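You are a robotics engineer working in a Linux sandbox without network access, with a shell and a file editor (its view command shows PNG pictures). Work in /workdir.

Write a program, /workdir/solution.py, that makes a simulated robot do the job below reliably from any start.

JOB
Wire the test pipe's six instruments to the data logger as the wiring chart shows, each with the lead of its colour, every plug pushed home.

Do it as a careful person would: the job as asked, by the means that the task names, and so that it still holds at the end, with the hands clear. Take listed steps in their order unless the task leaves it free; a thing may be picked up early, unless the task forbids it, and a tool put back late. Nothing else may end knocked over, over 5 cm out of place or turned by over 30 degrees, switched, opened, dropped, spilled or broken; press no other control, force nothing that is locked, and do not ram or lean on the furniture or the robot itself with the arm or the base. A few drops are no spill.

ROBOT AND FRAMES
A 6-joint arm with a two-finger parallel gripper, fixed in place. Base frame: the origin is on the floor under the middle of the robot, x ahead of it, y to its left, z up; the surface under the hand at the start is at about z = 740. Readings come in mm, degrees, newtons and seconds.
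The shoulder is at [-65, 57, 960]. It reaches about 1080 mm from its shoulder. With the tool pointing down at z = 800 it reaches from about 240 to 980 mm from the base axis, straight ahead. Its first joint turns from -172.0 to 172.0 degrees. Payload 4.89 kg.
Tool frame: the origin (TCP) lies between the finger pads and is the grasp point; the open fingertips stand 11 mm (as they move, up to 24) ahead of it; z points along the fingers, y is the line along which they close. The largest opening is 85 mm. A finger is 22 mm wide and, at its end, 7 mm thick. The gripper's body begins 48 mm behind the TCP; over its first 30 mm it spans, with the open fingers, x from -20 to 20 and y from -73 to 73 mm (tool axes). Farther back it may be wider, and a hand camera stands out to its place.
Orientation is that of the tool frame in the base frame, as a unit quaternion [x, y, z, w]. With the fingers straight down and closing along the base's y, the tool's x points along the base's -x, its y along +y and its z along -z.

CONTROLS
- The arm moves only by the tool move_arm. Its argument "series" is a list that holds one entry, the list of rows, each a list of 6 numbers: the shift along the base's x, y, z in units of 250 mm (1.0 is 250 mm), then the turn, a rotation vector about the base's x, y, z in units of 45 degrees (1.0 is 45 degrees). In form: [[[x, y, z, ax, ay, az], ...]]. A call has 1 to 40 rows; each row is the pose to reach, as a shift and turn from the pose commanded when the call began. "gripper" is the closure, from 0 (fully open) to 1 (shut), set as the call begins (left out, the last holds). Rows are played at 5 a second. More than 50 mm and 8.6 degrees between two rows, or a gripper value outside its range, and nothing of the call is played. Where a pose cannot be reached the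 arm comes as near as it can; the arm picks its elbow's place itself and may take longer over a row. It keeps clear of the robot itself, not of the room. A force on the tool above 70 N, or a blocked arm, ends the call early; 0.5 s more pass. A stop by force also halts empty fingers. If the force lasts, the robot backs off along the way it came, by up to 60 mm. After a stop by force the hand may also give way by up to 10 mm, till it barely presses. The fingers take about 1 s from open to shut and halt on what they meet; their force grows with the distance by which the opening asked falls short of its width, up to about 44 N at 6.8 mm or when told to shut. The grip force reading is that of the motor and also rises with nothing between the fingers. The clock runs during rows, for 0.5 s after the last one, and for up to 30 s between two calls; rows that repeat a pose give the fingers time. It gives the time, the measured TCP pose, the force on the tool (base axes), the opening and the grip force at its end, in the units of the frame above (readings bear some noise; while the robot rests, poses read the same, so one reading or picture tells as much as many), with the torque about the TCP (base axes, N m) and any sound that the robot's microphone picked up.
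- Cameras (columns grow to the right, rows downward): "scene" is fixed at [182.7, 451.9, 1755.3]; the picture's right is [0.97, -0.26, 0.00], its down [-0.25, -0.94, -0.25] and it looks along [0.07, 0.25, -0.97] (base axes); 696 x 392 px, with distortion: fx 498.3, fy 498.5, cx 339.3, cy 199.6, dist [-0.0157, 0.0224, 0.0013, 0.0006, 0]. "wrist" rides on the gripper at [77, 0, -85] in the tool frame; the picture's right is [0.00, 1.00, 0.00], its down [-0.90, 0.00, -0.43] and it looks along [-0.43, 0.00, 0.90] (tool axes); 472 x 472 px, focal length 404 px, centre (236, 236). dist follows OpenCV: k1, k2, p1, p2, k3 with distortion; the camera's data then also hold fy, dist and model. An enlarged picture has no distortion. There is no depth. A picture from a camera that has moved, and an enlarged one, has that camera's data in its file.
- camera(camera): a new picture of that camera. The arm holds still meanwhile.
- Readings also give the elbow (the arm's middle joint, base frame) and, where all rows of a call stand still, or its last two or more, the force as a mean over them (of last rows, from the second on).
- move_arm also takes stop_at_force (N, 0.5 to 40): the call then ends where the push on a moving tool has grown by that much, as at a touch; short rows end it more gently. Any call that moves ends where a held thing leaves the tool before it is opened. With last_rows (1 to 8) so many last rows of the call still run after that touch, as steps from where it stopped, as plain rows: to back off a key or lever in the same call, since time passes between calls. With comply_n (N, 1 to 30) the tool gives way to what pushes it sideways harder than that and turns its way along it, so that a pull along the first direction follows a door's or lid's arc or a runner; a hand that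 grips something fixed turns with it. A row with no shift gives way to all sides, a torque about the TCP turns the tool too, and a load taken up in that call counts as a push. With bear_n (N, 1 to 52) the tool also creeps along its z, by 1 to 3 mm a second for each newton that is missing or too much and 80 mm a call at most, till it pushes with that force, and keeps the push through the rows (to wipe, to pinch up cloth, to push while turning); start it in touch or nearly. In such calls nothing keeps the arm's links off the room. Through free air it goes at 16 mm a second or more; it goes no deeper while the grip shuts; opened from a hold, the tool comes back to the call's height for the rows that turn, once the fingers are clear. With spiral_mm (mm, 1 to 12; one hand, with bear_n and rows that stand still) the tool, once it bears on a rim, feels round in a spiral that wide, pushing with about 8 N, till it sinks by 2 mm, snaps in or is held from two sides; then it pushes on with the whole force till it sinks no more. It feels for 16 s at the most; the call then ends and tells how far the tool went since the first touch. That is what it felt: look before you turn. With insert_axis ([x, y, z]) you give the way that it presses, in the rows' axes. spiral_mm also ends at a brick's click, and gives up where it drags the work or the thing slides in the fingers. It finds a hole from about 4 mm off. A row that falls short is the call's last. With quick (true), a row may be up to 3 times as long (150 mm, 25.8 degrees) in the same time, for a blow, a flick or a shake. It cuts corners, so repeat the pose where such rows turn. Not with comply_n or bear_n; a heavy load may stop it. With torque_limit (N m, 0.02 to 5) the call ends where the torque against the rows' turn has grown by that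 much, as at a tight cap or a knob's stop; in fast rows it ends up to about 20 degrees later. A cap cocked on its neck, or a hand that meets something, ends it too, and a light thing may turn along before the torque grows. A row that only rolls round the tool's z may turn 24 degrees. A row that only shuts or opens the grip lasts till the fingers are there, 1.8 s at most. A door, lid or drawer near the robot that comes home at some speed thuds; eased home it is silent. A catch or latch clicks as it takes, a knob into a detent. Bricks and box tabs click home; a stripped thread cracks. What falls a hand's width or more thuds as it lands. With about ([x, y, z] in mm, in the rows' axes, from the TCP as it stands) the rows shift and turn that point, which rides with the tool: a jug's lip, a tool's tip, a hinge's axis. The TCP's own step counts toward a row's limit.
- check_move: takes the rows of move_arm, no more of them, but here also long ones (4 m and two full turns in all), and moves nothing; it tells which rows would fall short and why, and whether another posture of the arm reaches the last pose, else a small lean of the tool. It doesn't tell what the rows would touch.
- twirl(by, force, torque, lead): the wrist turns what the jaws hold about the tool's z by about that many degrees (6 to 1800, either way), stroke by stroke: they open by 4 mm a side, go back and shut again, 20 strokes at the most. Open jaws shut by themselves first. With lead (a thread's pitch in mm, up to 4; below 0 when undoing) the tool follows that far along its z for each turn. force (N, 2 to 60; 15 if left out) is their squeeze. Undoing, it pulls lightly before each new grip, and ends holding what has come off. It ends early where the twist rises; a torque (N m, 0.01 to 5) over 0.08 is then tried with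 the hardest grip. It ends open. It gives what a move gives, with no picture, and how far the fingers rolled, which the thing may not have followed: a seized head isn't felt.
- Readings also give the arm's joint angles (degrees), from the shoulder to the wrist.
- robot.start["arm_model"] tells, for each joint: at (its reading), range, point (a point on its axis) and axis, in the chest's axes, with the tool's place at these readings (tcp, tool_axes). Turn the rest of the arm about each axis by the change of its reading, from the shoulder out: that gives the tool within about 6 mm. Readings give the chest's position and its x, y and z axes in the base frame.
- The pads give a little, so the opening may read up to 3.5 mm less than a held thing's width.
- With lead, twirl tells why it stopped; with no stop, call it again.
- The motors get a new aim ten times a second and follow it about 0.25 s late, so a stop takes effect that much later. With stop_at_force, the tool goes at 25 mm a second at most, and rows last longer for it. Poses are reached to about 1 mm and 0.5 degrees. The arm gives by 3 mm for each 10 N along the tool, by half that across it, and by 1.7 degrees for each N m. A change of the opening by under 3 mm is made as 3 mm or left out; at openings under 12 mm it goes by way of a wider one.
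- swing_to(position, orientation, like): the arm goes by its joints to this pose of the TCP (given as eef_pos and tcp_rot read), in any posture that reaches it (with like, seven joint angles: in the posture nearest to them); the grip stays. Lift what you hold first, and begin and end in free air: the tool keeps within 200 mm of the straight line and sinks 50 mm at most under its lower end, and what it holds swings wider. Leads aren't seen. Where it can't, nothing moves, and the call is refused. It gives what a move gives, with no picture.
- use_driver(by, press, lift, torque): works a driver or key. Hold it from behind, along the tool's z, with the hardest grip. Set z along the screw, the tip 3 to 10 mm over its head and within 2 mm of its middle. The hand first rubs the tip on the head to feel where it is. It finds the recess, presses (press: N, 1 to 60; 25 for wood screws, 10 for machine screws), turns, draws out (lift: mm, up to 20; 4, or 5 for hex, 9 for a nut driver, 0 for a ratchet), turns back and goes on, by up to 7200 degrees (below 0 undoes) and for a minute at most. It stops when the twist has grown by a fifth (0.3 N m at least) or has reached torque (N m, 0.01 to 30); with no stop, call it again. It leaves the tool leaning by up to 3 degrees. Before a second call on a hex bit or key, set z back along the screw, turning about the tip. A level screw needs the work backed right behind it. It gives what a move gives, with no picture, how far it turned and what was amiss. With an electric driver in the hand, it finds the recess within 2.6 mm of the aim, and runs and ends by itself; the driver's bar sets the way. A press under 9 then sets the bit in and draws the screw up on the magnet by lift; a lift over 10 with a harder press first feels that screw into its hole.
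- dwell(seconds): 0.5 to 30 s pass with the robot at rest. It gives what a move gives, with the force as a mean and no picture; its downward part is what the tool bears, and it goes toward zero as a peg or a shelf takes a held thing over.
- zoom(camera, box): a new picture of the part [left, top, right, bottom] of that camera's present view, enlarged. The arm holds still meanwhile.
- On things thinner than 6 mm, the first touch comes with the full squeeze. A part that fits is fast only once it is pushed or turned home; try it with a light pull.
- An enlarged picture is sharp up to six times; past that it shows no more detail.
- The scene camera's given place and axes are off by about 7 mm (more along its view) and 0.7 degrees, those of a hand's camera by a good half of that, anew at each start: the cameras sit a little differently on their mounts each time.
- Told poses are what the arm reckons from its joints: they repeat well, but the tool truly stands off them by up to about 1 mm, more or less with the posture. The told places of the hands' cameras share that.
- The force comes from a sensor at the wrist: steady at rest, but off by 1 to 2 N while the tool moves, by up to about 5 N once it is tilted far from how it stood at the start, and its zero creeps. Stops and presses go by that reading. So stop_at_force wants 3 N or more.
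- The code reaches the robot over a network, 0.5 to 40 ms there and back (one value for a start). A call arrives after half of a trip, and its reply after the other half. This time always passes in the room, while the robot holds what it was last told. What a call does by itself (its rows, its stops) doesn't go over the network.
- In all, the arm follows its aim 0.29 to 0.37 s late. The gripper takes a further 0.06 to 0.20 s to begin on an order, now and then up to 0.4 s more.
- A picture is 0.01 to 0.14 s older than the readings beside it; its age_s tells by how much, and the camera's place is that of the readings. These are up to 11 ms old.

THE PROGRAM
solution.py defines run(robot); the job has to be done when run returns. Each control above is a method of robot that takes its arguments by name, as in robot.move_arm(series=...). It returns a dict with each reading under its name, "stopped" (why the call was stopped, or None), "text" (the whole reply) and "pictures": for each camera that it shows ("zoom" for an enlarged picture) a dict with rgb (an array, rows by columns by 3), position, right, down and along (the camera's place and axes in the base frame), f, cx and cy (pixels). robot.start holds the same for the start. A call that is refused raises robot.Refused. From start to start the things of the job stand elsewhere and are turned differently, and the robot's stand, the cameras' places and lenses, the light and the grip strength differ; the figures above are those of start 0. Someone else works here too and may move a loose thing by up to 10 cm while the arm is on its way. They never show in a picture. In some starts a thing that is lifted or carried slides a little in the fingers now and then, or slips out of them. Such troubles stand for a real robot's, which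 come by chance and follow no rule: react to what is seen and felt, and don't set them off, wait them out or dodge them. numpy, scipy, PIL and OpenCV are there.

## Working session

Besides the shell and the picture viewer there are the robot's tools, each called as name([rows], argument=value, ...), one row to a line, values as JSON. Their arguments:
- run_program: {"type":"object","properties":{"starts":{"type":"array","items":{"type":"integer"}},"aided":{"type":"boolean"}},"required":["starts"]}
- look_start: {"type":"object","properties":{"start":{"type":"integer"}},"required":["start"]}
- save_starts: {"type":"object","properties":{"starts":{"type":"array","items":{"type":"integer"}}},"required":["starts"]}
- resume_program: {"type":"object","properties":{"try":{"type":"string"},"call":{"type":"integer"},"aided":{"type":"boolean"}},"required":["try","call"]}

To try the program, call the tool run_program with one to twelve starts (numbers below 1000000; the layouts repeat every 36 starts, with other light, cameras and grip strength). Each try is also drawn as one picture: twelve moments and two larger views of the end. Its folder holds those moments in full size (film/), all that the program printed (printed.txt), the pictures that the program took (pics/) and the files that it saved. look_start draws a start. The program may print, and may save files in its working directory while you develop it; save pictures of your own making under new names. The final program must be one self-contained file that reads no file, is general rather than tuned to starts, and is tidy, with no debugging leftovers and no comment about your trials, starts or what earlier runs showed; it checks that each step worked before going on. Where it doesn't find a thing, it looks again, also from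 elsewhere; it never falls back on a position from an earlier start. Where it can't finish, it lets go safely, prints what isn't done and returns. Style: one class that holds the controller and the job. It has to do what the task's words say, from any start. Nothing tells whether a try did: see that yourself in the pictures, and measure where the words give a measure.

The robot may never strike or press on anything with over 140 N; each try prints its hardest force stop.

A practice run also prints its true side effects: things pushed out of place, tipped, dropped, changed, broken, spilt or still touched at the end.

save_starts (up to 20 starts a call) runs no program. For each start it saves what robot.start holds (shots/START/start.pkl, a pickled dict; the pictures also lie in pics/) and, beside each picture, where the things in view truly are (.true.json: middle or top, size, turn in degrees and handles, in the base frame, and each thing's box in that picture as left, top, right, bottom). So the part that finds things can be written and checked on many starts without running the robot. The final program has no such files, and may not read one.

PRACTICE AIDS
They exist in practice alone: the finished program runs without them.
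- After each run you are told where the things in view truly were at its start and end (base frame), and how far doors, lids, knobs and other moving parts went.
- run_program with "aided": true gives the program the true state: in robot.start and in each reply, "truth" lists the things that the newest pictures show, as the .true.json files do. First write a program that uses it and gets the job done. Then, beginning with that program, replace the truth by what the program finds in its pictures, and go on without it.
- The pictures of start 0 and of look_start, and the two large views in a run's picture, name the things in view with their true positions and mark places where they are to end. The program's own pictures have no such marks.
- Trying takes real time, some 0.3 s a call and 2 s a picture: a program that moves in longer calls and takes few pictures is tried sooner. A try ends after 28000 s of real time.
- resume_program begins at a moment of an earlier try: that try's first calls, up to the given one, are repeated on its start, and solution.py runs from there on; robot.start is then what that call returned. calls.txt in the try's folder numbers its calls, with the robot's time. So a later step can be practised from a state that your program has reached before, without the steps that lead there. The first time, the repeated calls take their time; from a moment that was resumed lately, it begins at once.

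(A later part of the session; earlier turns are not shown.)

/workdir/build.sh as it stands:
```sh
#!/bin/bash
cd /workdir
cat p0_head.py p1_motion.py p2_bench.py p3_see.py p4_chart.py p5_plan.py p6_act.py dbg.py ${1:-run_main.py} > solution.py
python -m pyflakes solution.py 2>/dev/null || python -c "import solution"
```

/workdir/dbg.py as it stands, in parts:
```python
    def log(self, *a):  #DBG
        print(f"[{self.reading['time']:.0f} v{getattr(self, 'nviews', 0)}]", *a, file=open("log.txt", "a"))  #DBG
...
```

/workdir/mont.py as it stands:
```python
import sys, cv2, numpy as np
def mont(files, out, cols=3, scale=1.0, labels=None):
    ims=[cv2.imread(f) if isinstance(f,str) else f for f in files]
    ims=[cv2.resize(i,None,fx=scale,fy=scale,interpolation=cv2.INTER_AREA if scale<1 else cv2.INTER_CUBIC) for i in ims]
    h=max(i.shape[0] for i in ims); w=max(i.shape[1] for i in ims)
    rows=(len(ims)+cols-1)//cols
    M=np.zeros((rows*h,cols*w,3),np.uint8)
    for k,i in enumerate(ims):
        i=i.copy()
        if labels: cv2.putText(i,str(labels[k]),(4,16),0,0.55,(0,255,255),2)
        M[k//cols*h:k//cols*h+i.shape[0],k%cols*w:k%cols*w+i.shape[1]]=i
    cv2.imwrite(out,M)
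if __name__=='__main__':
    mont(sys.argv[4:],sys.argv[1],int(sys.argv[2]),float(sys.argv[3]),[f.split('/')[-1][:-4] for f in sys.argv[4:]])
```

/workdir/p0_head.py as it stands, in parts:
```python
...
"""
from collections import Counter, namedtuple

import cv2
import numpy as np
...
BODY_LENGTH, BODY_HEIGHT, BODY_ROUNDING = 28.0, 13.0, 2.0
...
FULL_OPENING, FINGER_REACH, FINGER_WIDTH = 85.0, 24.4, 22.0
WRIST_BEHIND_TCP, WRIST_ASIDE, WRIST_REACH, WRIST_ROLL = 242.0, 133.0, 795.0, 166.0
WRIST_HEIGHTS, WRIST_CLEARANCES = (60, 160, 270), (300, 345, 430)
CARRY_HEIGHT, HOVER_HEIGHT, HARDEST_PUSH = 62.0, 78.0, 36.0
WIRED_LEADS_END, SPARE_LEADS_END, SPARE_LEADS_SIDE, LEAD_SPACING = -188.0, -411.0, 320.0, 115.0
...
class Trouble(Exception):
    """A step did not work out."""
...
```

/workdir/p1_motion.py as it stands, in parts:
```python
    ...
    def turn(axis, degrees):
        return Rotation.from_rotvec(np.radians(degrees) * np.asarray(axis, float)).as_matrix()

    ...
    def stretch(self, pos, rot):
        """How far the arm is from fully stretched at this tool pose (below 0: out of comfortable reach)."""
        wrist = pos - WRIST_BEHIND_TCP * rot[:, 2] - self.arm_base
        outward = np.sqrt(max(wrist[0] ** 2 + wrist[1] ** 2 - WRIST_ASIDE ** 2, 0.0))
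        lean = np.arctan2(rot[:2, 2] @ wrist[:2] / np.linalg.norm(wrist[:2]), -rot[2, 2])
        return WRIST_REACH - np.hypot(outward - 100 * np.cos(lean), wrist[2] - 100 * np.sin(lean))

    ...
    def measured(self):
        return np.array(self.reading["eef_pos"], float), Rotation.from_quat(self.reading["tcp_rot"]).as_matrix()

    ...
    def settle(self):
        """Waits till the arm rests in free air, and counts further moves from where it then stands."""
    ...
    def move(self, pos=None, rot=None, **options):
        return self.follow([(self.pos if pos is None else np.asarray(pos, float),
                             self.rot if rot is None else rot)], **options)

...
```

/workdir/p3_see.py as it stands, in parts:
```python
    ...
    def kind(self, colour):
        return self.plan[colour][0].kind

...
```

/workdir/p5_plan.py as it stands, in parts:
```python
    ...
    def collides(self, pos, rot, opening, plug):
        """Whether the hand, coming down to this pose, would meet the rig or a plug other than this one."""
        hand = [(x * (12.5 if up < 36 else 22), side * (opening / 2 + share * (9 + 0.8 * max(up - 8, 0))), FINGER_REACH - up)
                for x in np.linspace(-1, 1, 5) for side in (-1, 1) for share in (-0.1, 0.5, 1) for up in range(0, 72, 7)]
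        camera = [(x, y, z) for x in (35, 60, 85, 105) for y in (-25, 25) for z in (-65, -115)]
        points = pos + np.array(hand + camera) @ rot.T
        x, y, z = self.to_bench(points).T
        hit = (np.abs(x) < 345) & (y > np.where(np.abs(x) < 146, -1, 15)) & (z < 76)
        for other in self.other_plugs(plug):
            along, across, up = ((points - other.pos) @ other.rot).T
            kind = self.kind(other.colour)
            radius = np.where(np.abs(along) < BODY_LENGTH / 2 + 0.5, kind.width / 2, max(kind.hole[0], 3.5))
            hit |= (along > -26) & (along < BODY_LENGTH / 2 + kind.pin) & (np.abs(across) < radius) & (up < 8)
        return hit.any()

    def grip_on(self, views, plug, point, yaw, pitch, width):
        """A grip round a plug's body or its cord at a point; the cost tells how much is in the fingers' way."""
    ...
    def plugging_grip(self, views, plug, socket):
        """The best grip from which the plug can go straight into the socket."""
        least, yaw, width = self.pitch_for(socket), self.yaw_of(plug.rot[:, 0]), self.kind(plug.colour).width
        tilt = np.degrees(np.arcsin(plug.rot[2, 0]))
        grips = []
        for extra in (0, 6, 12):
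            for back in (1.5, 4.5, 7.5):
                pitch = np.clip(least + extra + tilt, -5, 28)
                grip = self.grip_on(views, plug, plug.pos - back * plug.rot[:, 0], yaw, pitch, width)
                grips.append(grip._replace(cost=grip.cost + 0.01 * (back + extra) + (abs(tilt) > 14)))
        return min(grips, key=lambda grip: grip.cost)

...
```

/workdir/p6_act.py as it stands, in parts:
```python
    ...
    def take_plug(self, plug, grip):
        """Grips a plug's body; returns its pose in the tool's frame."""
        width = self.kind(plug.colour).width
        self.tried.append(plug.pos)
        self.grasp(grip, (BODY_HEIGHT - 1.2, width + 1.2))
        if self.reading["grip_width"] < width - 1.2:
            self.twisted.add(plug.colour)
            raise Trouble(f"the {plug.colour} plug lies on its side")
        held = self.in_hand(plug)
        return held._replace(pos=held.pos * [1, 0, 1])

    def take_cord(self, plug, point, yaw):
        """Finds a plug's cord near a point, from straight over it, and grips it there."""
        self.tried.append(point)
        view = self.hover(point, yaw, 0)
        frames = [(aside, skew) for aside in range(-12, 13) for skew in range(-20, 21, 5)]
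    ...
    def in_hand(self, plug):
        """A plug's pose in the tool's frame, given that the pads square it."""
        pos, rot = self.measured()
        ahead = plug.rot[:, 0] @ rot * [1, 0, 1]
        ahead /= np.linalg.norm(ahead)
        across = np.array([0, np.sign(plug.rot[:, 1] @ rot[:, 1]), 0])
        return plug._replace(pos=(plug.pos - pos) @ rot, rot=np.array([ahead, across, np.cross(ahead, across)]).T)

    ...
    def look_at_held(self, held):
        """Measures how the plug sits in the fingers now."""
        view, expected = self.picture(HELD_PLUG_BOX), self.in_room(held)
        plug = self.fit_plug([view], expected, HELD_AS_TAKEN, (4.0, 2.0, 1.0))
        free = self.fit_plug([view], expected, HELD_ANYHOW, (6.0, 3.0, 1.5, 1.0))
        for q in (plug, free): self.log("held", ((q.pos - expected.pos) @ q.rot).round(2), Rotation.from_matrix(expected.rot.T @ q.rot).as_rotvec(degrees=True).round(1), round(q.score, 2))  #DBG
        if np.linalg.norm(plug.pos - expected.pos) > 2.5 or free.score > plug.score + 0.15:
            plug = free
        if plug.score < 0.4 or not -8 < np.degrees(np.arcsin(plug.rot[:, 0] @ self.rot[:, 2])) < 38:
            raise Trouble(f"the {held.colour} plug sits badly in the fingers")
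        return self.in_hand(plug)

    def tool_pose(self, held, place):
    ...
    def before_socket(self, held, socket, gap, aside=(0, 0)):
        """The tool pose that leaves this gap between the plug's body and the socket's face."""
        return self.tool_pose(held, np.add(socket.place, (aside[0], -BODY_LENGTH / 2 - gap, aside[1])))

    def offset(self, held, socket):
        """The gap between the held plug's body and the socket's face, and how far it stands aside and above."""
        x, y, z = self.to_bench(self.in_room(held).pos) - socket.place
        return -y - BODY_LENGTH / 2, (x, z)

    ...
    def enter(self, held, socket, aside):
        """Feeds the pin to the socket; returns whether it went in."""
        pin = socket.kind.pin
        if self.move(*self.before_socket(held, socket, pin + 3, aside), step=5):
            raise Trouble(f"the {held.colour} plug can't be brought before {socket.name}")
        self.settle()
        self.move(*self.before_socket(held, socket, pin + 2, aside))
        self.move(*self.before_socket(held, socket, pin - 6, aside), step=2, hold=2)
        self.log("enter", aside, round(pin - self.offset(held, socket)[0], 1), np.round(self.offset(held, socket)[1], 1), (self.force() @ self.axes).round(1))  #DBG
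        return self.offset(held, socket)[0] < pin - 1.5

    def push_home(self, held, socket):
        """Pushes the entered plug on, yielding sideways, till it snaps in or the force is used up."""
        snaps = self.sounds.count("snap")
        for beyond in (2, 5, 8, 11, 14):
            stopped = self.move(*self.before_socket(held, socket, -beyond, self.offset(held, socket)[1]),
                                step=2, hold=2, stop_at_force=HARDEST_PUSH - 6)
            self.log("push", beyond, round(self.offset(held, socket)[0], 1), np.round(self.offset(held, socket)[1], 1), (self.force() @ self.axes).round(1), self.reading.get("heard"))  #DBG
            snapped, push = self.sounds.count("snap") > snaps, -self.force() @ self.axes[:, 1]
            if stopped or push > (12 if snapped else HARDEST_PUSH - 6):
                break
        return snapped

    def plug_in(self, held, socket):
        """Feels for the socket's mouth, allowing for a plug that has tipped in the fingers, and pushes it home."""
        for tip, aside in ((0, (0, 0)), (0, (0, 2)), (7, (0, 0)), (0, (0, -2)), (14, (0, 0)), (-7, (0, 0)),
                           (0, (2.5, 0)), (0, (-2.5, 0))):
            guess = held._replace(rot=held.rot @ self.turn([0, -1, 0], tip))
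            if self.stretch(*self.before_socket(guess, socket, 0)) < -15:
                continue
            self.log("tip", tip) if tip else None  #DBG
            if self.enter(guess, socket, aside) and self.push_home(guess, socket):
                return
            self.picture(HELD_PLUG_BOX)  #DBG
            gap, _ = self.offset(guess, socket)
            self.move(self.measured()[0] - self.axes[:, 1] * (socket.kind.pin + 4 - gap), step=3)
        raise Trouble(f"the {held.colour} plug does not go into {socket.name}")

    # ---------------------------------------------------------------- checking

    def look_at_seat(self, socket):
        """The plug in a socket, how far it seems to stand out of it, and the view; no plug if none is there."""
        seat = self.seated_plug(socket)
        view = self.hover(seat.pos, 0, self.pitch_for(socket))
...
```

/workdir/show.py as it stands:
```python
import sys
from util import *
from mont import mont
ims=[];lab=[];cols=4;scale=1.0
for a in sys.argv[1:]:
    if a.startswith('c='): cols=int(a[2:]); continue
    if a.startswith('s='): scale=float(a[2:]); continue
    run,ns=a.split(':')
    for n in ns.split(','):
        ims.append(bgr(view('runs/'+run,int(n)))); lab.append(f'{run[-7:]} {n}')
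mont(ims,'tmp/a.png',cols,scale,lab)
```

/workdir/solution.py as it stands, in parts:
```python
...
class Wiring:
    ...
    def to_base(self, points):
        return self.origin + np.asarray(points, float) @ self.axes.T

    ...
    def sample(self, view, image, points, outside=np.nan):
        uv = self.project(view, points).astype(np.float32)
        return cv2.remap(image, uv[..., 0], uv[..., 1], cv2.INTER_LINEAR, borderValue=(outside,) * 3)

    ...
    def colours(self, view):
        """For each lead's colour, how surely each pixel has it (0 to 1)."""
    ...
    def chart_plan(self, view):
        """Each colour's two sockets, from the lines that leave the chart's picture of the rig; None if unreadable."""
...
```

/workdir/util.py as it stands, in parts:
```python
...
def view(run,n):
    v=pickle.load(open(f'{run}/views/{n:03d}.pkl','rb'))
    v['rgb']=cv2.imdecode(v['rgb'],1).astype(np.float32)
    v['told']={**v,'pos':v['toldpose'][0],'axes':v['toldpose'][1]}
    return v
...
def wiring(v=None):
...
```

```bash
cd /workdir && cp p6_act.py old/p6_act_v3.py && python - <<'E'
s=open('p6_act.py').read()
s=s.replace("""            if stopped or push > (12 if snapped else HARDEST_PUSH - 6):""","""            if stopped or push > (SEATING_PUSH if snapped else HARDEST_PUSH - 6):""")
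s=s.replace("""        return self.offset(held, socket)[0] < pin - 1.5
""","""        return self.offset(held, socket)[0] < pin - 2.6
""")
old=s[s.index("    def plug_in(self"):s.index("    # ---------------------------------------------------------------- checking")]
new='''    def plug_in(self, held, socket):
        """Feels for the socket's mouth, allowing for a plug that has tipped in the fingers, and pushes it home."""
        entered = False
        for tip, aside in ((0, (0, 0)), (0, (0, 2)), (7, (0, 0)), (0, (0, -2)), (-7, (0, 0)), (14, (0, 0)),
                           (0, (2.5, 0)), (0, (-2.5, 0))):
            guess = held._replace(rot=held.rot @ self.turn([0, -1, 0], tip))
            if (entered and any(aside)) or self.stretch(*self.before_socket(guess, socket, 0)) < -15:
                continue
            self.log("tip", tip) if tip else None  #DBG
            if self.enter(guess, socket, aside):
                entered = True
                if self.push_home(guess, socket):
                    return
            gap, _ = self.offset(guess, socket)
            self.move(self.measured()[0] - self.axes[:, 1] * (socket.kind.pin + 7 - gap), step=3)
            self.settle()
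            held = self.look_at_held(held)
        raise Trouble(f"the {held.colour} plug does not go into {socket.name}")

'''
s=s.replace(old,new)
s=s.replace('''        if plug.score < 0.4 or not -8 < np.degrees(np.arcsin(plug.rot[:, 0] @ self.rot[:, 2])) < 38:
            raise Trouble(f"the {held.colour} plug sits badly in the fingers")
        return self.in_hand(plug)
''','''        held = self.in_hand(plug)
        jut = BODY_LENGTH / 2 + (held.pos - (-FINGER_WIDTH / 2, 0, FINGER_REACH)) @ held.rot[:, 0]
        self.log("jut", round(jut, 1))  #DBG
        if plug.score < 0.4 or jut < 1.2 or not -8 < np.degrees(np.arcsin(held.rot[2, 0])) < 38:
            raise Trouble(f"the {held.colour} plug sits badly in the fingers")
        return held
''')
open('p6_act.py','w').write(s)
s=open('p0_head.py').read()
s=s.replace("CARRY_HEIGHT, HOVER_HEIGHT, HARDEST_PUSH = 62.0, 78.0, 36.0","CARRY_HEIGHT, HOVER_HEIGHT = 62.0, 78.0\nSEATING_PUSH, HARDEST_PUSH = 17.0, 36.0")
open('p0_head.py','w').write(s)
E
./build.sh; grep -h " held " runs/020_*/log.txt runs/015_*/log.txt | awk 'NR%2==1' | sed 's/.*held \[ *//' | awk '{printf "%.0f\n",$1}' | sort -n | uniq -c; grep -h -B1 "enter" runs/020_*/log.txt runs/015_*/log.txt | grep enter | awk '$6<3.1' | cut -c1-120
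```

```text
      2 -5
      1 -2
     10 -1
     34 -0
     69 0
    140 1
     34 2
      3 3
[571 v75] enter (0, 0) 3.0 [-0.  -0.3] [-0.1 -8.7 -0.3]
[540 v70] enter (0, 0) 1.5 [-0.5 -0.2] [ -1.1 -14.5   4.2]
[601 v78] enter (0, 0) 3.0 [ 0. -0.] [-0.5 -9.1  1.7]
[783 v95] enter (0, 0) 3.0 [0.6 0.2] [-0.  -8.9  1.3]
[373 v47] enter (0, 2) 1.8 [-0.6  2.1] [  0.3 -12.8   2.4]
[641 v79] enter (0, 0) 1.6 [-0.1 -0.7] [  0.1 -12.9   2.5]
[649 v80] enter (0, -2) 0.9 [ 0.3 -1.2] [ -0.4 -16.7   3.1]
[655 v81] enter (0, 0) 2.4 [0.1 0.1] [ -1.6 -10.8   1.8]
[723 v105] enter (0, 0) 2.8 [ 0.1 -0. ] [-0.  -7.5  4. ]
[333 v42] enter (0, 0) 2.8 [-0.2  0.7] [ 1.6 -9.1  3. ]
[680 v84] enter (0, 0) 1.1 [-0.1  1.2] [  0.7 -16.9   6. ]
[686 v85] enter (0, 2) 1.1 [-0.2  1.1] [ -1.  -17.2   2.3]
[692 v86] enter (0, 0) -1.0 [0.2 0.6] [  1.7 -23.1   6.9]
[698 v87] enter (0, -2) 1.5 [-0.1  0.7] [  0.3 -15.2   6.5]
[311 v39] enter (0, 0) 2.9 [-0.4  0.2] [ 0.1 -8.   3.6]
[368 v46] enter (0, 0) 3.0 [0.3 0.4] [  1.4 -10.    2. ]
[705 v88] enter (0, 0) -2.7 [0.4 0.5] [  0.8 -28.5   9.2]
[944 v123] enter (0, 0) 3.0 [-0.3  0.2] [-1.  -5.7  1.1]
[558 v75] enter (0, 0) -1.3 [0.2 0.6] [  2.4 -23.1   4.8]
[267 v35] enter (0, 0) 3.0 [-0.3  0.4] [ 1.3 -9.1  4.7]
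[306 v44] enter (0, 0) 2.7 [0.1 0.4] [ 1.8 -8.3  4.4]
[190 v27] enter (0, 0) 3.0 [-0.7  0.6] [ 1.  -8.3  3.2]
[573 v70] enter (0, 0) 2.2 [-0.4 -0.2] [  0.6 -12.8   4. ]
[1080 v144] enter (0, 0) -2.4 [0.1 1. ] [ -1.2 -25.7   6.1]
[1087 v145] enter (0, 2) -2.2 [-0.4  1. ] [  0.1 -26.2   5.4]
[1093 v146] enter (0, 0) -1.0 [-0.2  0.4] [ -0.5 -22.7   5.8]
[1099 v147] enter (0, -2) -2.3 [ 0.1 -1.7] [ -0.8 -26.    6.4]
[1105 v148] enter (0, 0) -0.1 [-0.3  0.3] [ -0.6 -16.7   6. ]
[1112 v149] enter (0, 0) -3.2 [-0.2  0.8] [ -0.5 -30.5   7.6]
[1118 v150] enter (2.5, 0) -2.3 [ 2.6 -0.2] [ -0.6 -25.9   6.3]
[1125 v151] enter (-2.5, 0) -2.0 [-2.7  0.9] [ -0.3 -27.1   6.4]
[1206 v164] enter (0, 0) 1.1 [-0.5 -0.3] [ -0.8 -12.6   1. ]
[1212 v165] enter (0, -2) 0.6 [ 0.  -1.5] [ -0.8 -16.9   4.1]
[1219 v166] enter (0, 0) 1.8 [-0.7 -0.5] [  0.2 -11.7   3. ]
[615 v76] enter (0, 0) 2.1 [-0.3 -0.1] [  0.5 -10.1   2.1]
[624 v77] enter (0, -2) 2.8 [-0.4 -1.2] [  1.  -10.2   3.3]
[634 v78] enter (0, 0) 2.7 [-0.2  0.9] [  0.5 -10.6   1.6]
```

```bash
cd /workdir && for x in "21 v80" "21 v99" "24 v38" "25 v37" "29 v95" "29 v121" "35 v96"; do set -- $x; echo "== $1 $2"; grep -B4 -m1 "$2\] TROUBLE" runs/020_start$1/log.txt | cut -c1-170; done; python show.py 020_start21:80,99 020_start24:38 020_start25:37 020_start29:95,121 020_start35:96 c=4 s=0.9
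```

```text
== 21 v80
[616 v78] places g(336,-241,1|0.97) g(251,-245,1|0.97) o(112,-242,1|0.99) o(25,-245,2|0.98) w(144,-245,-1|0.96) w(222,-241,3|0.95) {}
[616 v78] options g(251,-245,1|0.97)>-20:4.01 o(112,-242,1|0.99)>240:4.01 w(222,-241,3|0.95)>300:4.01 w(144,-245,-1|0.96)>100:4.07 o(25,-245,2|0.98)>60:4.61 g(336,-241,1|
[624 v80] inspect green [ 251.1 -242.7    6.7] [92.6  0.5 -1.3] 0.84 0.84
[629 v80]   call: stopped in row 16: the force on the tool changed b None [-0.4 -0.2  1.8]
[629 v80] TROUBLE the fingers met something on the way down
== 21 v99
[754 v97] places g(336,-240,1|0.97) g(252,-244,3|0.96) w(156,-206,-6|0.98) w(223,-238,-1|0.97) {}
[754 v97] options w(223,-238,-1|0.97)>300:4.02 w(156,-206,-6|0.98)>100:4.07 g(252,-244,3|0.96)>-20:5.12 g(336,-240,1|0.97)>180:6.27
[762 v99] inspect white [ 222.6 -237.     7.3] [89.5 -0.2  0.3] 0.97 0.97
[767 v99]   call: stopped in row 17: the force on the tool changed b None [-0.2 -0.2  1.7]
[767 v99] TROUBLE the fingers met something on the way down
== 24 v38
[265 v36] places r(-352,-239,-6|0.98) r(-278,-237,-5|0.98) y(-48,-241,1|0.98) y(-140,-244,4|0.98) b(-251,-245,-1|0.98) b(-167,-241,-1|0.98) g(246,-243,7|0.98) g(338,-240,
[265 v36] options o(104,-239,-3|0.98)>240:4.01 w(212,-239,-1|0.97)>300:4.01 g(246,-243,7|0.98)>-20:4.02 r(-278,-237,-5|0.98)>-100:4.06 y(-48,-241,1|0.98)>-60:4.40 w(131,-
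[275 v38] inspect orange [ 104.4 -237.4    6.3] [87.9  1.6 -0.8] 1.0 1.0
[280 v38]   call: stopped in row 17: the force on the tool changed b None [0.1 0.2 2.2]
[280 v38] TROUBLE the fingers met something on the way down
== 25 v37
[231 v33] drawn [ 328. -376.   41.] [ 0.6 -0.2  0.1] 3.1
[247 v36] places r(-341,-242,1|0.98) r(-259,-237,-0|0.98) y(-83,-241,0|0.98) y(11,-247,-0|0.98) b(-196,-243,-1|0.98) b(-107,-244,-4|0.98) g(377,-205,-5|0.98) g(290,-209,-
[247 v36] draw white 0.92 [ 204. -293.    2.] 3 192
[259 v37]   call: stopped in row 17: the force on the tool changed b None [-0.9 -0.6  5.9]
[259 v37] TROUBLE the fingers met something on the way down
== 29 v95
[767 v93] places g(338,-243,-2|0.97) g(261,-239,-6|0.92) o(-39,-232,0|0.99) o(62,-243,-2|0.98) w(231,-242,-4|0.97) w(131,-242,3|0.94) {}
[767 v93] options g(261,-239,-6|0.92)>-20:4.01 o(62,-243,-2|0.98)>240:4.01 w(231,-242,-4|0.97)>300:4.01 w(131,-242,3|0.94)>100:4.01 o(-39,-232,0|0.99)>60:5.06 g(338,-243,
[775 v95] inspect green [ 261.4 -236.5    5.6] [84.8  0.9 -0.9] 0.96 0.97
[780 v95]   call: stopped in row 17: the force on the tool changed b None [0.2 0.3 0.9]
[780 v95] TROUBLE the fingers met something on the way down
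== 29 v121
[942 v119] places g(338,-244,-2|0.98) g(261,-239,-5|0.92) w(231,-241,-4|0.97) w(154,-214,-3|0.96) {}
[942 v119] options w(231,-241,-4|0.97)>300:4.01 w(154,-214,-3|0.96)>100:4.01 g(261,-239,-5|0.92)>-20:5.12 g(338,-244,-2|0.98)>180:6.34
[950 v121] inspect white [ 232.6 -239.5    5.7] [85.8 -0.3 -0.2] 1.0 1.0
[956 v121]   call: stopped in row 17: the force on the tool changed b None [0.4 0.2 2.6]
[956 v121] TROUBLE the fingers met something on the way down
== 35 v96
[739 v95] inspect yellow [-126.2 -316.5    9.9] [122.4  -6.2   4.2] 0.94 0.56
[739 v95] blocked inf
[739 v95] tug yellow 2.67 12 [ -82. -373.    5.] 35 0 [ 28. -39.   0.]
[747 v96]   call: stopped in row 17: the force on the tool changed b None [-1.7  0.7  3.6]
[747 v96] TROUBLE the fingers met something on the way down
```

View /workdir/tmp/a.png

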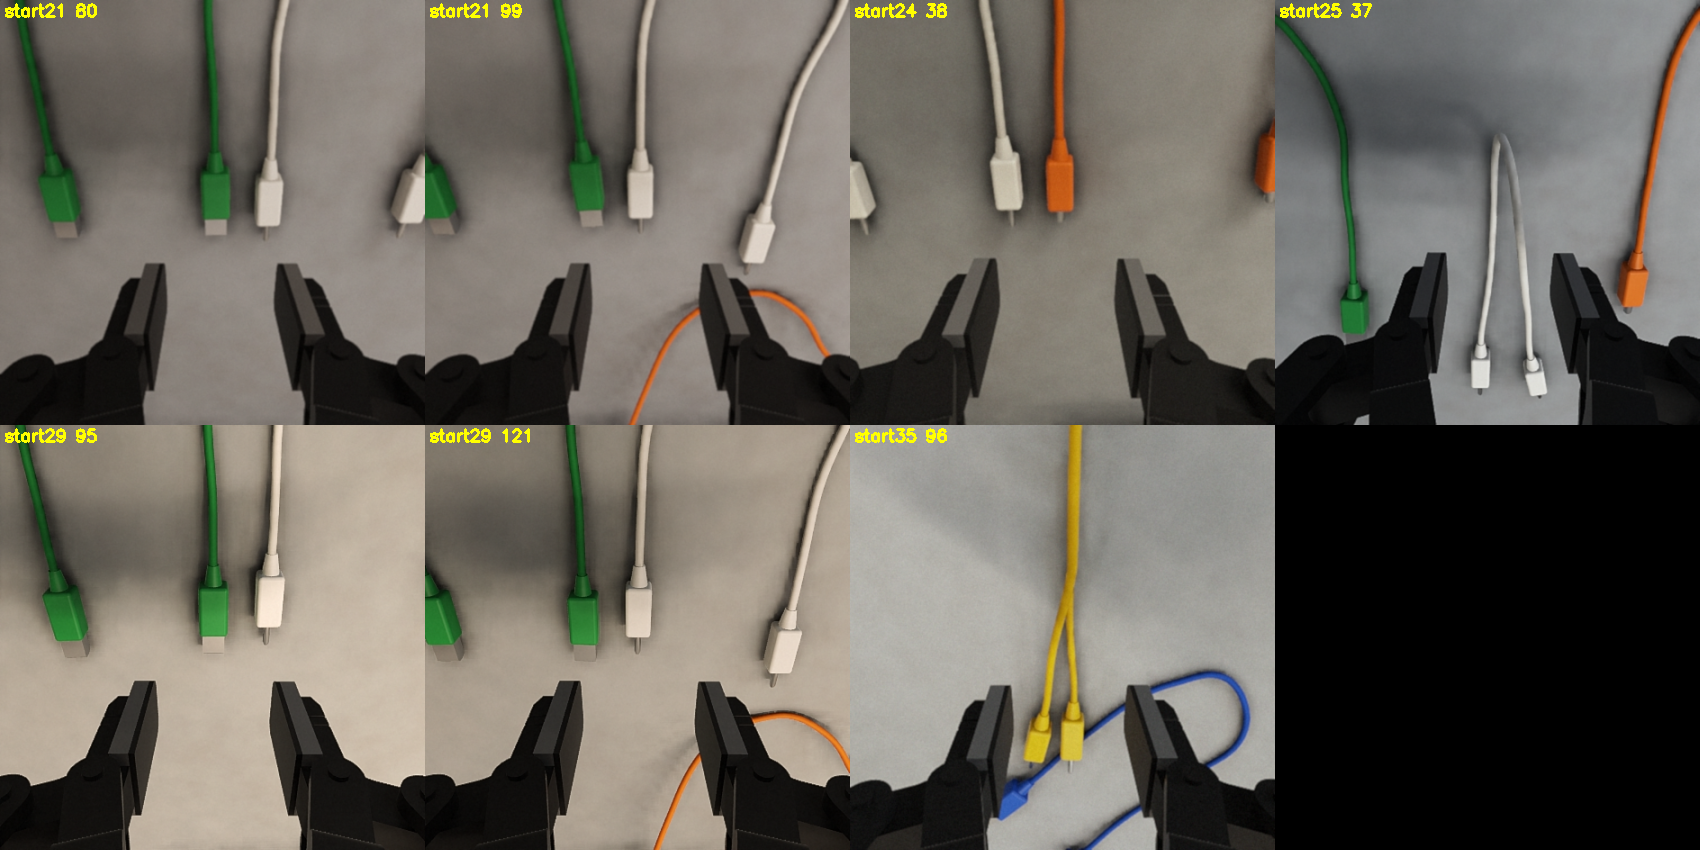

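```bash
cd /workdir && cat > t_near.py <<'E'
import glob,re,numpy as np
rows=[]
for f in sorted(glob.glob('runs/020_*/log.txt')+glob.glob('runs/015_*/log.txt')):
    L=open(f).read().split('\n'); pl=[]
    for i,l in enumerate(L):
        if '] places' in l:
            pl=[(c,float(x),float(y),float(a)) for c,x,y,a in re.findall(r'(\w)\((-?\d+),(-?\d+),(-?\d+)\|',l)]
        m=re.search(r'inspect (\w+) \[ *(\S+) +(\S+) +(\S+?) *\] \[ *(\S+)',l)
        if m and pl:
            p=np.array([float(m[2]),float(m[3])]); a=np.radians(float(m[5])); ah=np.array([np.cos(a),np.sin(a)]); ac=np.array([-ah[1],ah[0]])
            d=[((np.array(q[1:3])-p)@ac,(np.array(q[1:3])-p)@ah,q[0]) for q in pl]
            d=[x for x in d if 9<abs(x[0])<40 and abs(x[1])<22]
            if d:
                x=min(d,key=lambda x:abs(x[0]))
                nxt=' | '.join(re.sub(r'^\[.*?\] +','',k)[:50] for k in L[i+1:i+3])
                rows.append((abs(x[0]),round(x[1]),m[1][0],x[2],f[5:16],nxt))
for r in sorted(rows): print(round(r[0],1),*r[1:])
E
python t_near.py
```

```text
16.3 1 y y 020_start35 blocked inf | tug yellow 0.4 7 [ -61. -296.    6.] 12 0 [ 10. -4
19.5 6 y y 020_start35 blocked inf | tug yellow 2.67 12 [ -82. -373.    5.] 35 0 [ 28. 
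26.7 -3 o w 020_start24 call: stopped in row 17: the force on the tool cha | TROUBLE the fingers met something on the way down
27.0 22 w o 020_start32 grasp [ 123.6 -212.3   27.3] 0.02 [0.6 0.1 1.1] [  | held [-0.69  0.64 -0.01] [ 0.  -0.  -0.7] 0.67
28.3 3 w g 020_start29 call: stopped in row 17: the force on the tool cha | TROUBLE the fingers met something on the way down
29.0 3 g w 020_start21 call: stopped in row 16: the force on the tool cha | TROUBLE the fingers met something on the way down
29.5 -7 w g 020_start21 call: stopped in row 17: the force on the tool cha | TROUBLE the fingers met something on the way down
29.8 -8 g w 020_start29 call: stopped in row 17: the force on the tool cha | TROUBLE the fingers met something on the way down
29.9 -4 o w 020_start21 grasp [ 111.7 -243.1   26.6] 0.02 [0.2 0.  0.5] [  | held [0.74 0.86 0.02] [-0.1 -0.   0.2] 0.87
30.9 22 w g 015_start13 grasp [ 202.5 -211.4   26.7] 0.04 [-0.3  0.5  0.6] | held [1.43 0.64 0.03] [-0.  -0.  -0.2] 0.57
31.0 19 y b 020_start24 grasp [-138.1 -212.2   27.4] 0.04 [-0.8  0.3  0.5] | held [1.13 0.02 0.03] [-0.1 -0.   0.3] 0.97
31.0 2 g w 020_start28 grasp [ 259.4 -245.    26.7] 0.02 [0.  0.  0.5] [- | held [-0.08 -0.07  0.  ] [-0.  -0.   0.4] 0.85
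31.2 15 w g 020_start29 grasp [ 235.2 -210.1   26.6] 0.07 [ 0.6 -0.6  0.2] | held [ 0.73 -0.47  0.01] [-0.   0.  -0.2] 0.64
31.7 -1 w o 015_start13 grasp [ 111.1 -243.5   26.7] 0.02 [-0.3 -0.2  0.5] | held [0.36 0.51 0.01] [-0.  -0.   0.4] 0.75
32.5 -10 w o 015_start20 grasp [ 124.4 -240.8   26.9] 0.02 [-0.1 -0.1  0.6] | held [ 0.42 -0.28  0.01] [-0.  -0.   0.4] 0.78
32.6 -6 o w 020_start28 grasp [ 109.  -242.3   26.5] 0.02 [-0.4 -0.1  0.4] | held [ 0.06 -0.3  -0.  ] [ 0.1 -0.   0.2] 0.89
32.6 -3 w g 020_start24 grasp [ 213.6 -242.3   27.6] 0.02 [-0.7 -0.7  0.2] | held [ 0.39  0.11 -0.  ] [-0.   0.   0.5] 0.68
33.1 -10 r b 020_start30 grasp [-279.7 -237.4   26.9] 0.02 [ 0.  -0.5  0.3] | held [ 0.41 -0.65  0.01] [-0.  -0.   0.7] 0.84
33.6 -9 r b 020_start28 grasp [-284.3 -238.7   27.2] 0.02 [-0.5  0.3  0. ] | held [0.53 0.03 0.02] [ 0.  -0.   0.4] 0.87
34.8 16 b y 020_start25 grasp [-106.2 -206.6   27.1] 0.04 [-1.  -0.6  0.4] | held [0.41 0.31 0.02] [ 0.1 -0.   0. ] 0.88
34.9 14 b y 015_start13 grasp [-112.1 -204.3   27.5] 0.05 [-0.4  0.8  0.9] | held [1.8  0.77 0.03] [-0.1 -0.1 -0.2] 0.9
35.0 -1 g w 020_start26 grasp [ 247.5 -247.1   27.4] 0.02 [-0.3  0.   0.2] | held [ 1.19 -0.44  0.03] [-0.1 -0.1  0.3] 0.93
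35.4 -10 r b 020_start32 grasp [-266.8 -239.4   27.1] 0.02 [-0.4 -0.6  0.2] | held [0.82 0.98 0.02] [-0.1 -0.   0.3] 0.9
36.4 18 b y 015_start34 grasp [ -85.8 -199.7   27.4] 0.04 [ 0.1 -0.4  1.4] | held [ 1.44 -0.33  0.02] [-0.  -0.1  0.1] 0.88
36.9 12 w w 020_start25 grasp [ 205.5 -194.7   27.4] 0.02 [-1.1  0.   0.8] | held [0.45 0.33 0.01] [ 0. -0. -0.] 0.74
37.8 -11 y o 015_start15 grasp [  22.1 -242.6   27.2] 0.08 [ 0.  -0.8 -0.5] | held [ 0.1  -0.35  0.01] [-0.  -0.  -0.2] 0.9
```

```bash
cd /workdir && cp p5_plan.py old/p5_plan_v3.py && python - <<'E'
s=open('p5_plan.py').read()
old=s[s.index("        hand = [(x * (12.5 if up"):s.index("        camera = [(x, y, z) for x in (35")]
new='''        hand = [(x * (12.5 if up < 36 else 22), side * (opening / 2 + share * np.interp(up, *FINGER_THICKNESS)),
                 FINGER_REACH - up)
                for x, side, share, up in product(np.linspace(-1, 1, 5), (-1, 1), (-0.1, 0.5, 1), range(0, 72, 7))]
'''
s=s.replace(old,new)
old=s[s.index("        for extra in (0, 6, 12):"):s.index("        return min(grips, key=lambda grip: grip.cost)")]
new='''        for extra, back, aside in product((0, 6, 12), (1.5, 4.5, 7.5), (0, -2.3, 2.3)):
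            pitch = np.clip(least + extra + tilt, -5, 28)
            grip = self.grip_on(views, plug, plug.pos + plug.rot @ (-back, aside, 0), yaw, pitch, width)
            grips.append(grip._replace(cost=grip.cost + 0.01 * (back + extra) + 0.05 * abs(aside) + (abs(tilt) > 14)))
'''
s=s.replace(old,new)
open('p5_plan.py','w').write(s)
s=open('p0_head.py').read()
s=s.replace("from collections import Counter, namedtuple\n","from collections import Counter, namedtuple\nfrom itertools import product\n")
s=s.replace("WRIST_BEHIND_TCP, WRIST_ASIDE","FINGER_THICKNESS = (0, 7, 14, 70), (9, 13, 14, 59)\nWRIST_BEHIND_TCP, WRIST_ASIDE")
open('p0_head.py','w').write(s)
E
./build.sh; cat util.py; cat t_lead.py | head -40
```

```text
import json, numpy as np, cv2
def cam(f):
    d=json.load(open(f.replace('.png','.json')))
    for k in ('position','right','down','along'): d[k]=np.array(d[k],float)
    d['rgb']=cv2.imread(f)[:,:,::-1].copy()
    return d
def ray(c,u,v):
    x=(u-c['cx'])/c['f']; y=(v-c['cy'])/c.get('fy',c['f'])
    if 'dist' in c:
        p=cv2.undistortPoints(np.array([[[x,y]]],float),np.eye(3),np.array(c['dist'],float))[0,0]; x,y=p
    return c['along']+x*c['right']+y*c['down']
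def onz(c,u,v,z):
    r=ray(c,u,v); return c['position']+r*(z-c['position'][2])/r[2]
def proj(c,P):
    d=np.asarray(P,float)-c['position']; z=d@c['along']
    return np.stack([c['cx']+c['f']*(d@c['right'])/z,c['cy']+c.get('fy',c['f'])*(d@c['down'])/z],-1)
def tri(obs):
    A=np.zeros((3,3));b=np.zeros(3)
    for c,u,v in obs:
        r=ray(c,u,v); r/=np.linalg.norm(r); M=np.eye(3)-np.outer(r,r); A+=M;b+=M@c['position']
    return np.linalg.solve(A,b)
def projd(c,P):
    d=np.asarray(P,float)-c['position']; z=d@c['along']
    x=(d@c['right'])/z; y=(d@c['down'])/z
    if 'dist' in c:
        k1,k2,p1,p2,k3=c['dist']; r2=x*x+y*y; g=1+k1*r2+k2*r2**2+k3*r2**3
        x,y=x*g+2*p1*x*y+p2*(r2+2*x*x),y*g+p1*(r2+2*y*y)+2*p2*x*y
    return np.stack([c['cx']+c['f']*x,c['cy']+c.get('fy',c['f'])*y],-1)
def rect(c,O,A,B,ar,br,s,grid=None):
    a=np.arange(ar[0],ar[1],s); b=np.arange(br[1],br[0],-s)
    P=O+a[None,:,None]*A+b[:,None,None]*B
    uv=projd(c,P).astype(np.float32)
    im=cv2.remap(np.ascontiguousarray(c['rgb'][:,:,::-1]),uv[...,0],uv[...,1],cv2.INTER_CUBIC)
    if grid:
        for x in range(int(np.ceil(ar[0]/grid)*grid),int(ar[1]),grid):
            k=int((x-ar[0])/s); im[::4,k]=(0,255,0); cv2.putText(im,str(x),(k+2,10),0,0.35,(0,255,255),1)
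        for y in range(int(np.ceil(br[0]/grid)*grid),int(br[1]),grid):
            k=min(int((br[1]-y)/s),len(im)-1); im[k,::4]=(0,255,0); cv2.putText(im,str(y),(0,k-2),0,0.35,(0,255,255),1)
    return im
import pickle, glob
def view(run,n):
    v=pickle.load(open(f'{run}/views/{n:03d}.pkl','rb'))
    v['rgb']=cv2.imdecode(v['rgb'],1).astype(np.float32)
    v['told']={**v,'pos':v['toldpose'][0],'axes':v['toldpose'][1]}
    return v
def bgr(v): return np.ascontiguousarray(v['rgb'][:,:,::-1]).clip(0,255).astype(np.uint8)
def wiring(v=None):
    import solution as S
    class R: pass
    r=R(); r.start=pickle.load(open('/workdir/shots/0/start.pkl','rb')); w=S.Wiring(r); w.log=lambda *a:print(*a)
    if v is not None: w.origin,w.axes,w.mount=v['bench']
    K=S.SOCKETS; w.plan={'red':(K[0],K[3]),'yellow':(K[1],K[4]),'blue':(K[2],K[6]),'green':(K[5],K[9]),'orange':(K[7],K[10]),'white':(K[8],K[11])}
    if v is not None and 'state' in v: w.gains=v['state'][0]; w.seated={K[i]:0.0 for i,c in v['state'][1]}
    return w

def draw(w,v,im,p,col=(0,255,0),k=1):
    pts,_=w.outline(v,p)
    for u in w.project(v,p.pos+pts@p.rot.T): cv2.circle(im,tuple((((u+.5)*k-.5)*16).astype(int)),12,col,-1,cv2.LINE_AA,4)
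import sys,time
from util import *
import solution as S
def at(run,n):
    vs=[view('runs/'+run,k) for k in (n-2,n-1,n)]; w=wiring(vs[-1]); w.overview=vs
    w.loose=[p for c in w.plan for p in w.loose_plugs(vs,c)]; return w
if __name__=='__main__':
  for a in sys.argv[1:]:
    run,n=a.split(':'); t=time.time(); w=at(run,int(n)); t1=time.time(); print(run,w.lead_in_the_way(), [(p.colour[0],len(w.trace(p)[0]),round(w.trace(p)[1],1)) for p in w.loose], round(t1-t,1),round(time.time()-t1,1))
```

```bash
cd /workdir && cat > t_chart.py <<'E'
import glob,sys
from util import *
import solution as S
ok={}
for r in sorted(glob.glob('runs/020_*')+glob.glob('runs/015_*')):
    v0=view(r,9); g=view(r,10)['state'][0]; out=[]
    for k in (0.5,0.7,1,1.1,1.2,1.35,1.5):
        v=dict(v0); v['rgb']=np.clip(v0['rgb']*k,0,255).round()
        w=wiring(v); want=w.plan; w.gains=g
        p=w.chart_plan(v); out.append('ok' if p==want else '--' if p is None else 'WRONG')
    print(r,np.percentile(v0['rgb'].reshape(-1,3),90,axis=0),g.round(2),*out)
E
python t_chart.py
```

```text
runs/015_start1 [214. 194. 172.] [0.91 1.01 1.1 ] ok ok ok ok ok ok ok
runs/015_start10 [184. 184. 185.] [1.01 1.01 0.97] ok ok ok ok ok ok ok
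runs/015_start13 [213. 204. 195.] [0.95 1.01 1.04] ok ok ok ok ok ok --
runs/015_start14 [255. 252. 234.] [0.89 1.02 1.12] ok ok ok -- -- -- --
runs/015_start15 [222. 209. 188.] [0.89 0.99 1.14] ok ok ok ok ok ok ok
runs/015_start16 [236. 223. 211.] [0.92 1.01 1.09] ok ok ok ok ok ok ok
runs/015_start17 [170. 165. 157.] [0.94 1.   1.07] ok ok ok ok ok ok ok
runs/015_start19 [255. 255. 246.] [0.92 0.99 1.1 ] ok ok ok ok ok ok --
runs/015_start20 [222. 199. 180.] [0.9  1.01 1.1 ] ok ok ok ok ok ok ok
runs/015_start27 [213. 211. 210.] [1.01 1.01 0.97] ok ok ok ok ok ok ok
runs/015_start34 [215. 205. 185.] [0.91 1.01 1.1 ] ok ok ok ok ok ok ok
runs/015_start4 [229. 213. 196.] [0.9  1.   1.12] ok ok ok ok ok ok ok
runs/020_start21 [230. 218. 206.] [0.94 1.01 1.06] ok ok ok ok ok -- --
runs/020_start23 [191. 183. 175.] [0.96 1.02 1.02] ok ok ok ok ok ok ok
runs/020_start24 [213. 208. 190.] [0.94 0.99 1.09] ok ok ok ok ok ok ok
runs/020_start25 [203. 200. 193.] [1. 1. 1.] ok ok ok ok ok ok ok
runs/020_start26 [200. 190. 180.] [0.94 1.01 1.05] ok ok ok ok ok ok ok
runs/020_start28 [191. 185. 177.] [0.96 1.   1.04] ok ok ok ok ok ok ok
runs/020_start29 [247. 229. 210.] [0.92 1.   1.1 ] ok ok ok ok ok ok ok
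runs/020_start30 [209. 203. 201.] [0.95 1.02 1.04] ok ok ok ok ok ok ok
runs/020_start31 [255. 255. 241.] [0.91 1.01 1.1 ] -- -- -- -- -- -- --
runs/020_start32 [212. 202. 194.] [0.95 1.01 1.05] ok ok ok ok ok ok ok
runs/020_start33 [214. 203. 189.] [0.95 1.01 1.05] ok ok ok ok ok ok ok
runs/020_start35 [215. 214. 206.] [0.97 0.99 1.04] ok ok ok ok ok ok ok
```

```bash
cd /workdir && head -12 runs/020_start31/log.txt | cut -c1-100; cat > t_chart2.py <<'E'
import sys
from util import *
import solution as S
ims=[]
for a in sys.argv[1:]:
    r,n,k=a.split(':'); r='runs/'+r
    v=view(r,int(n)); v['rgb']=np.clip(v['rgb']*float(k),0,255).round(); w=wiring(v)
    x, slant = np.meshgrid(np.arange(-340.0, 340), np.arange(380.0, 70, -1))
    sheet = w.to_base(np.stack([x, 95 + 0.5 * slant, 0.866 * slant], -1))
    im=w.sample(v,v['rgb'],sheet,0.0)[...,::-1].astype(np.uint8)
    pal={'red':(0,0,255),'orange':(0,128,255),'yellow':(0,255,255),'green':(0,200,0),'blue':(255,0,0)}
    m=sum(w.sample(v,w.colours(v)[c],sheet,0.0)[...,None]*np.array(pal[c]) for c in pal).clip(0,255).astype(np.uint8)
    ims.append(np.hstack([im,m])); print(a,w.chart_plan(v) is not None)
cv2.imwrite('tmp/a.png',np.vstack(ims))
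E
python t_chart2.py 020_start31:9:1 020_start31:10:1 015_start14:9:1.1 020_start21:9:1.35
```

```text
[5 v1] bench [743. 305.] 0.99 [727. 308.   0.]
[8 v2] bench [743. 305.] 1.0 [727. 308.   0.]
[11 v3] gauge 5 0.05 [733.2 309.2 739.7] [-0.    0.97 -0.49 -0.04  0.04  0.08]
[15 v4] gauge 3 0.08 [733.5 309.1 739.6] [ 0.03  1.32 -0.36  0.02  0.03 -0.06]
[20 v5] gauge 4 0.09 [731.  311.  739.7] [ 1.81  0.47 -2.73  0.06  0.06 -0.09]
[22 v6] gauge 4 0.08 [730.  309.3 740.7] [-0.33  2.07 -3.9   0.3   0.15 -0.05]
[26 v7] gauge 4 0.17 [729.7 309.6 740.3] [-0.47  1.46 -3.91  0.28  0.23  0.01]
[29 v8] gauge 3 0.18 [729.7 309.8 739.6] [-0.05  1.72 -3.27  0.46  0.17  0.09]
[67 v20] places r(-325,-54,-16|0.98) r(-386,-36,-16|0.98) y(69,-76,13|0.99) y(-52,-79,-25|0.99) b(-1
[67 v20] draw blue 0.0 [-127. -341.    2.] -85 -179
[84 v21] grasp [-126.8 -337.2   24.6] 0.4 [0.6 0.2 3.2] [-0.1 -0.2  4.8] 3.6 32.6
[89 v21] drawn [-179. -411.   41.] [ 0.5  0.4 -0.6] 3.2
020_start31:9:1 False
020_start31:10:1 False
015_start14:9:1.1 False
020_start21:9:1.35 False
```

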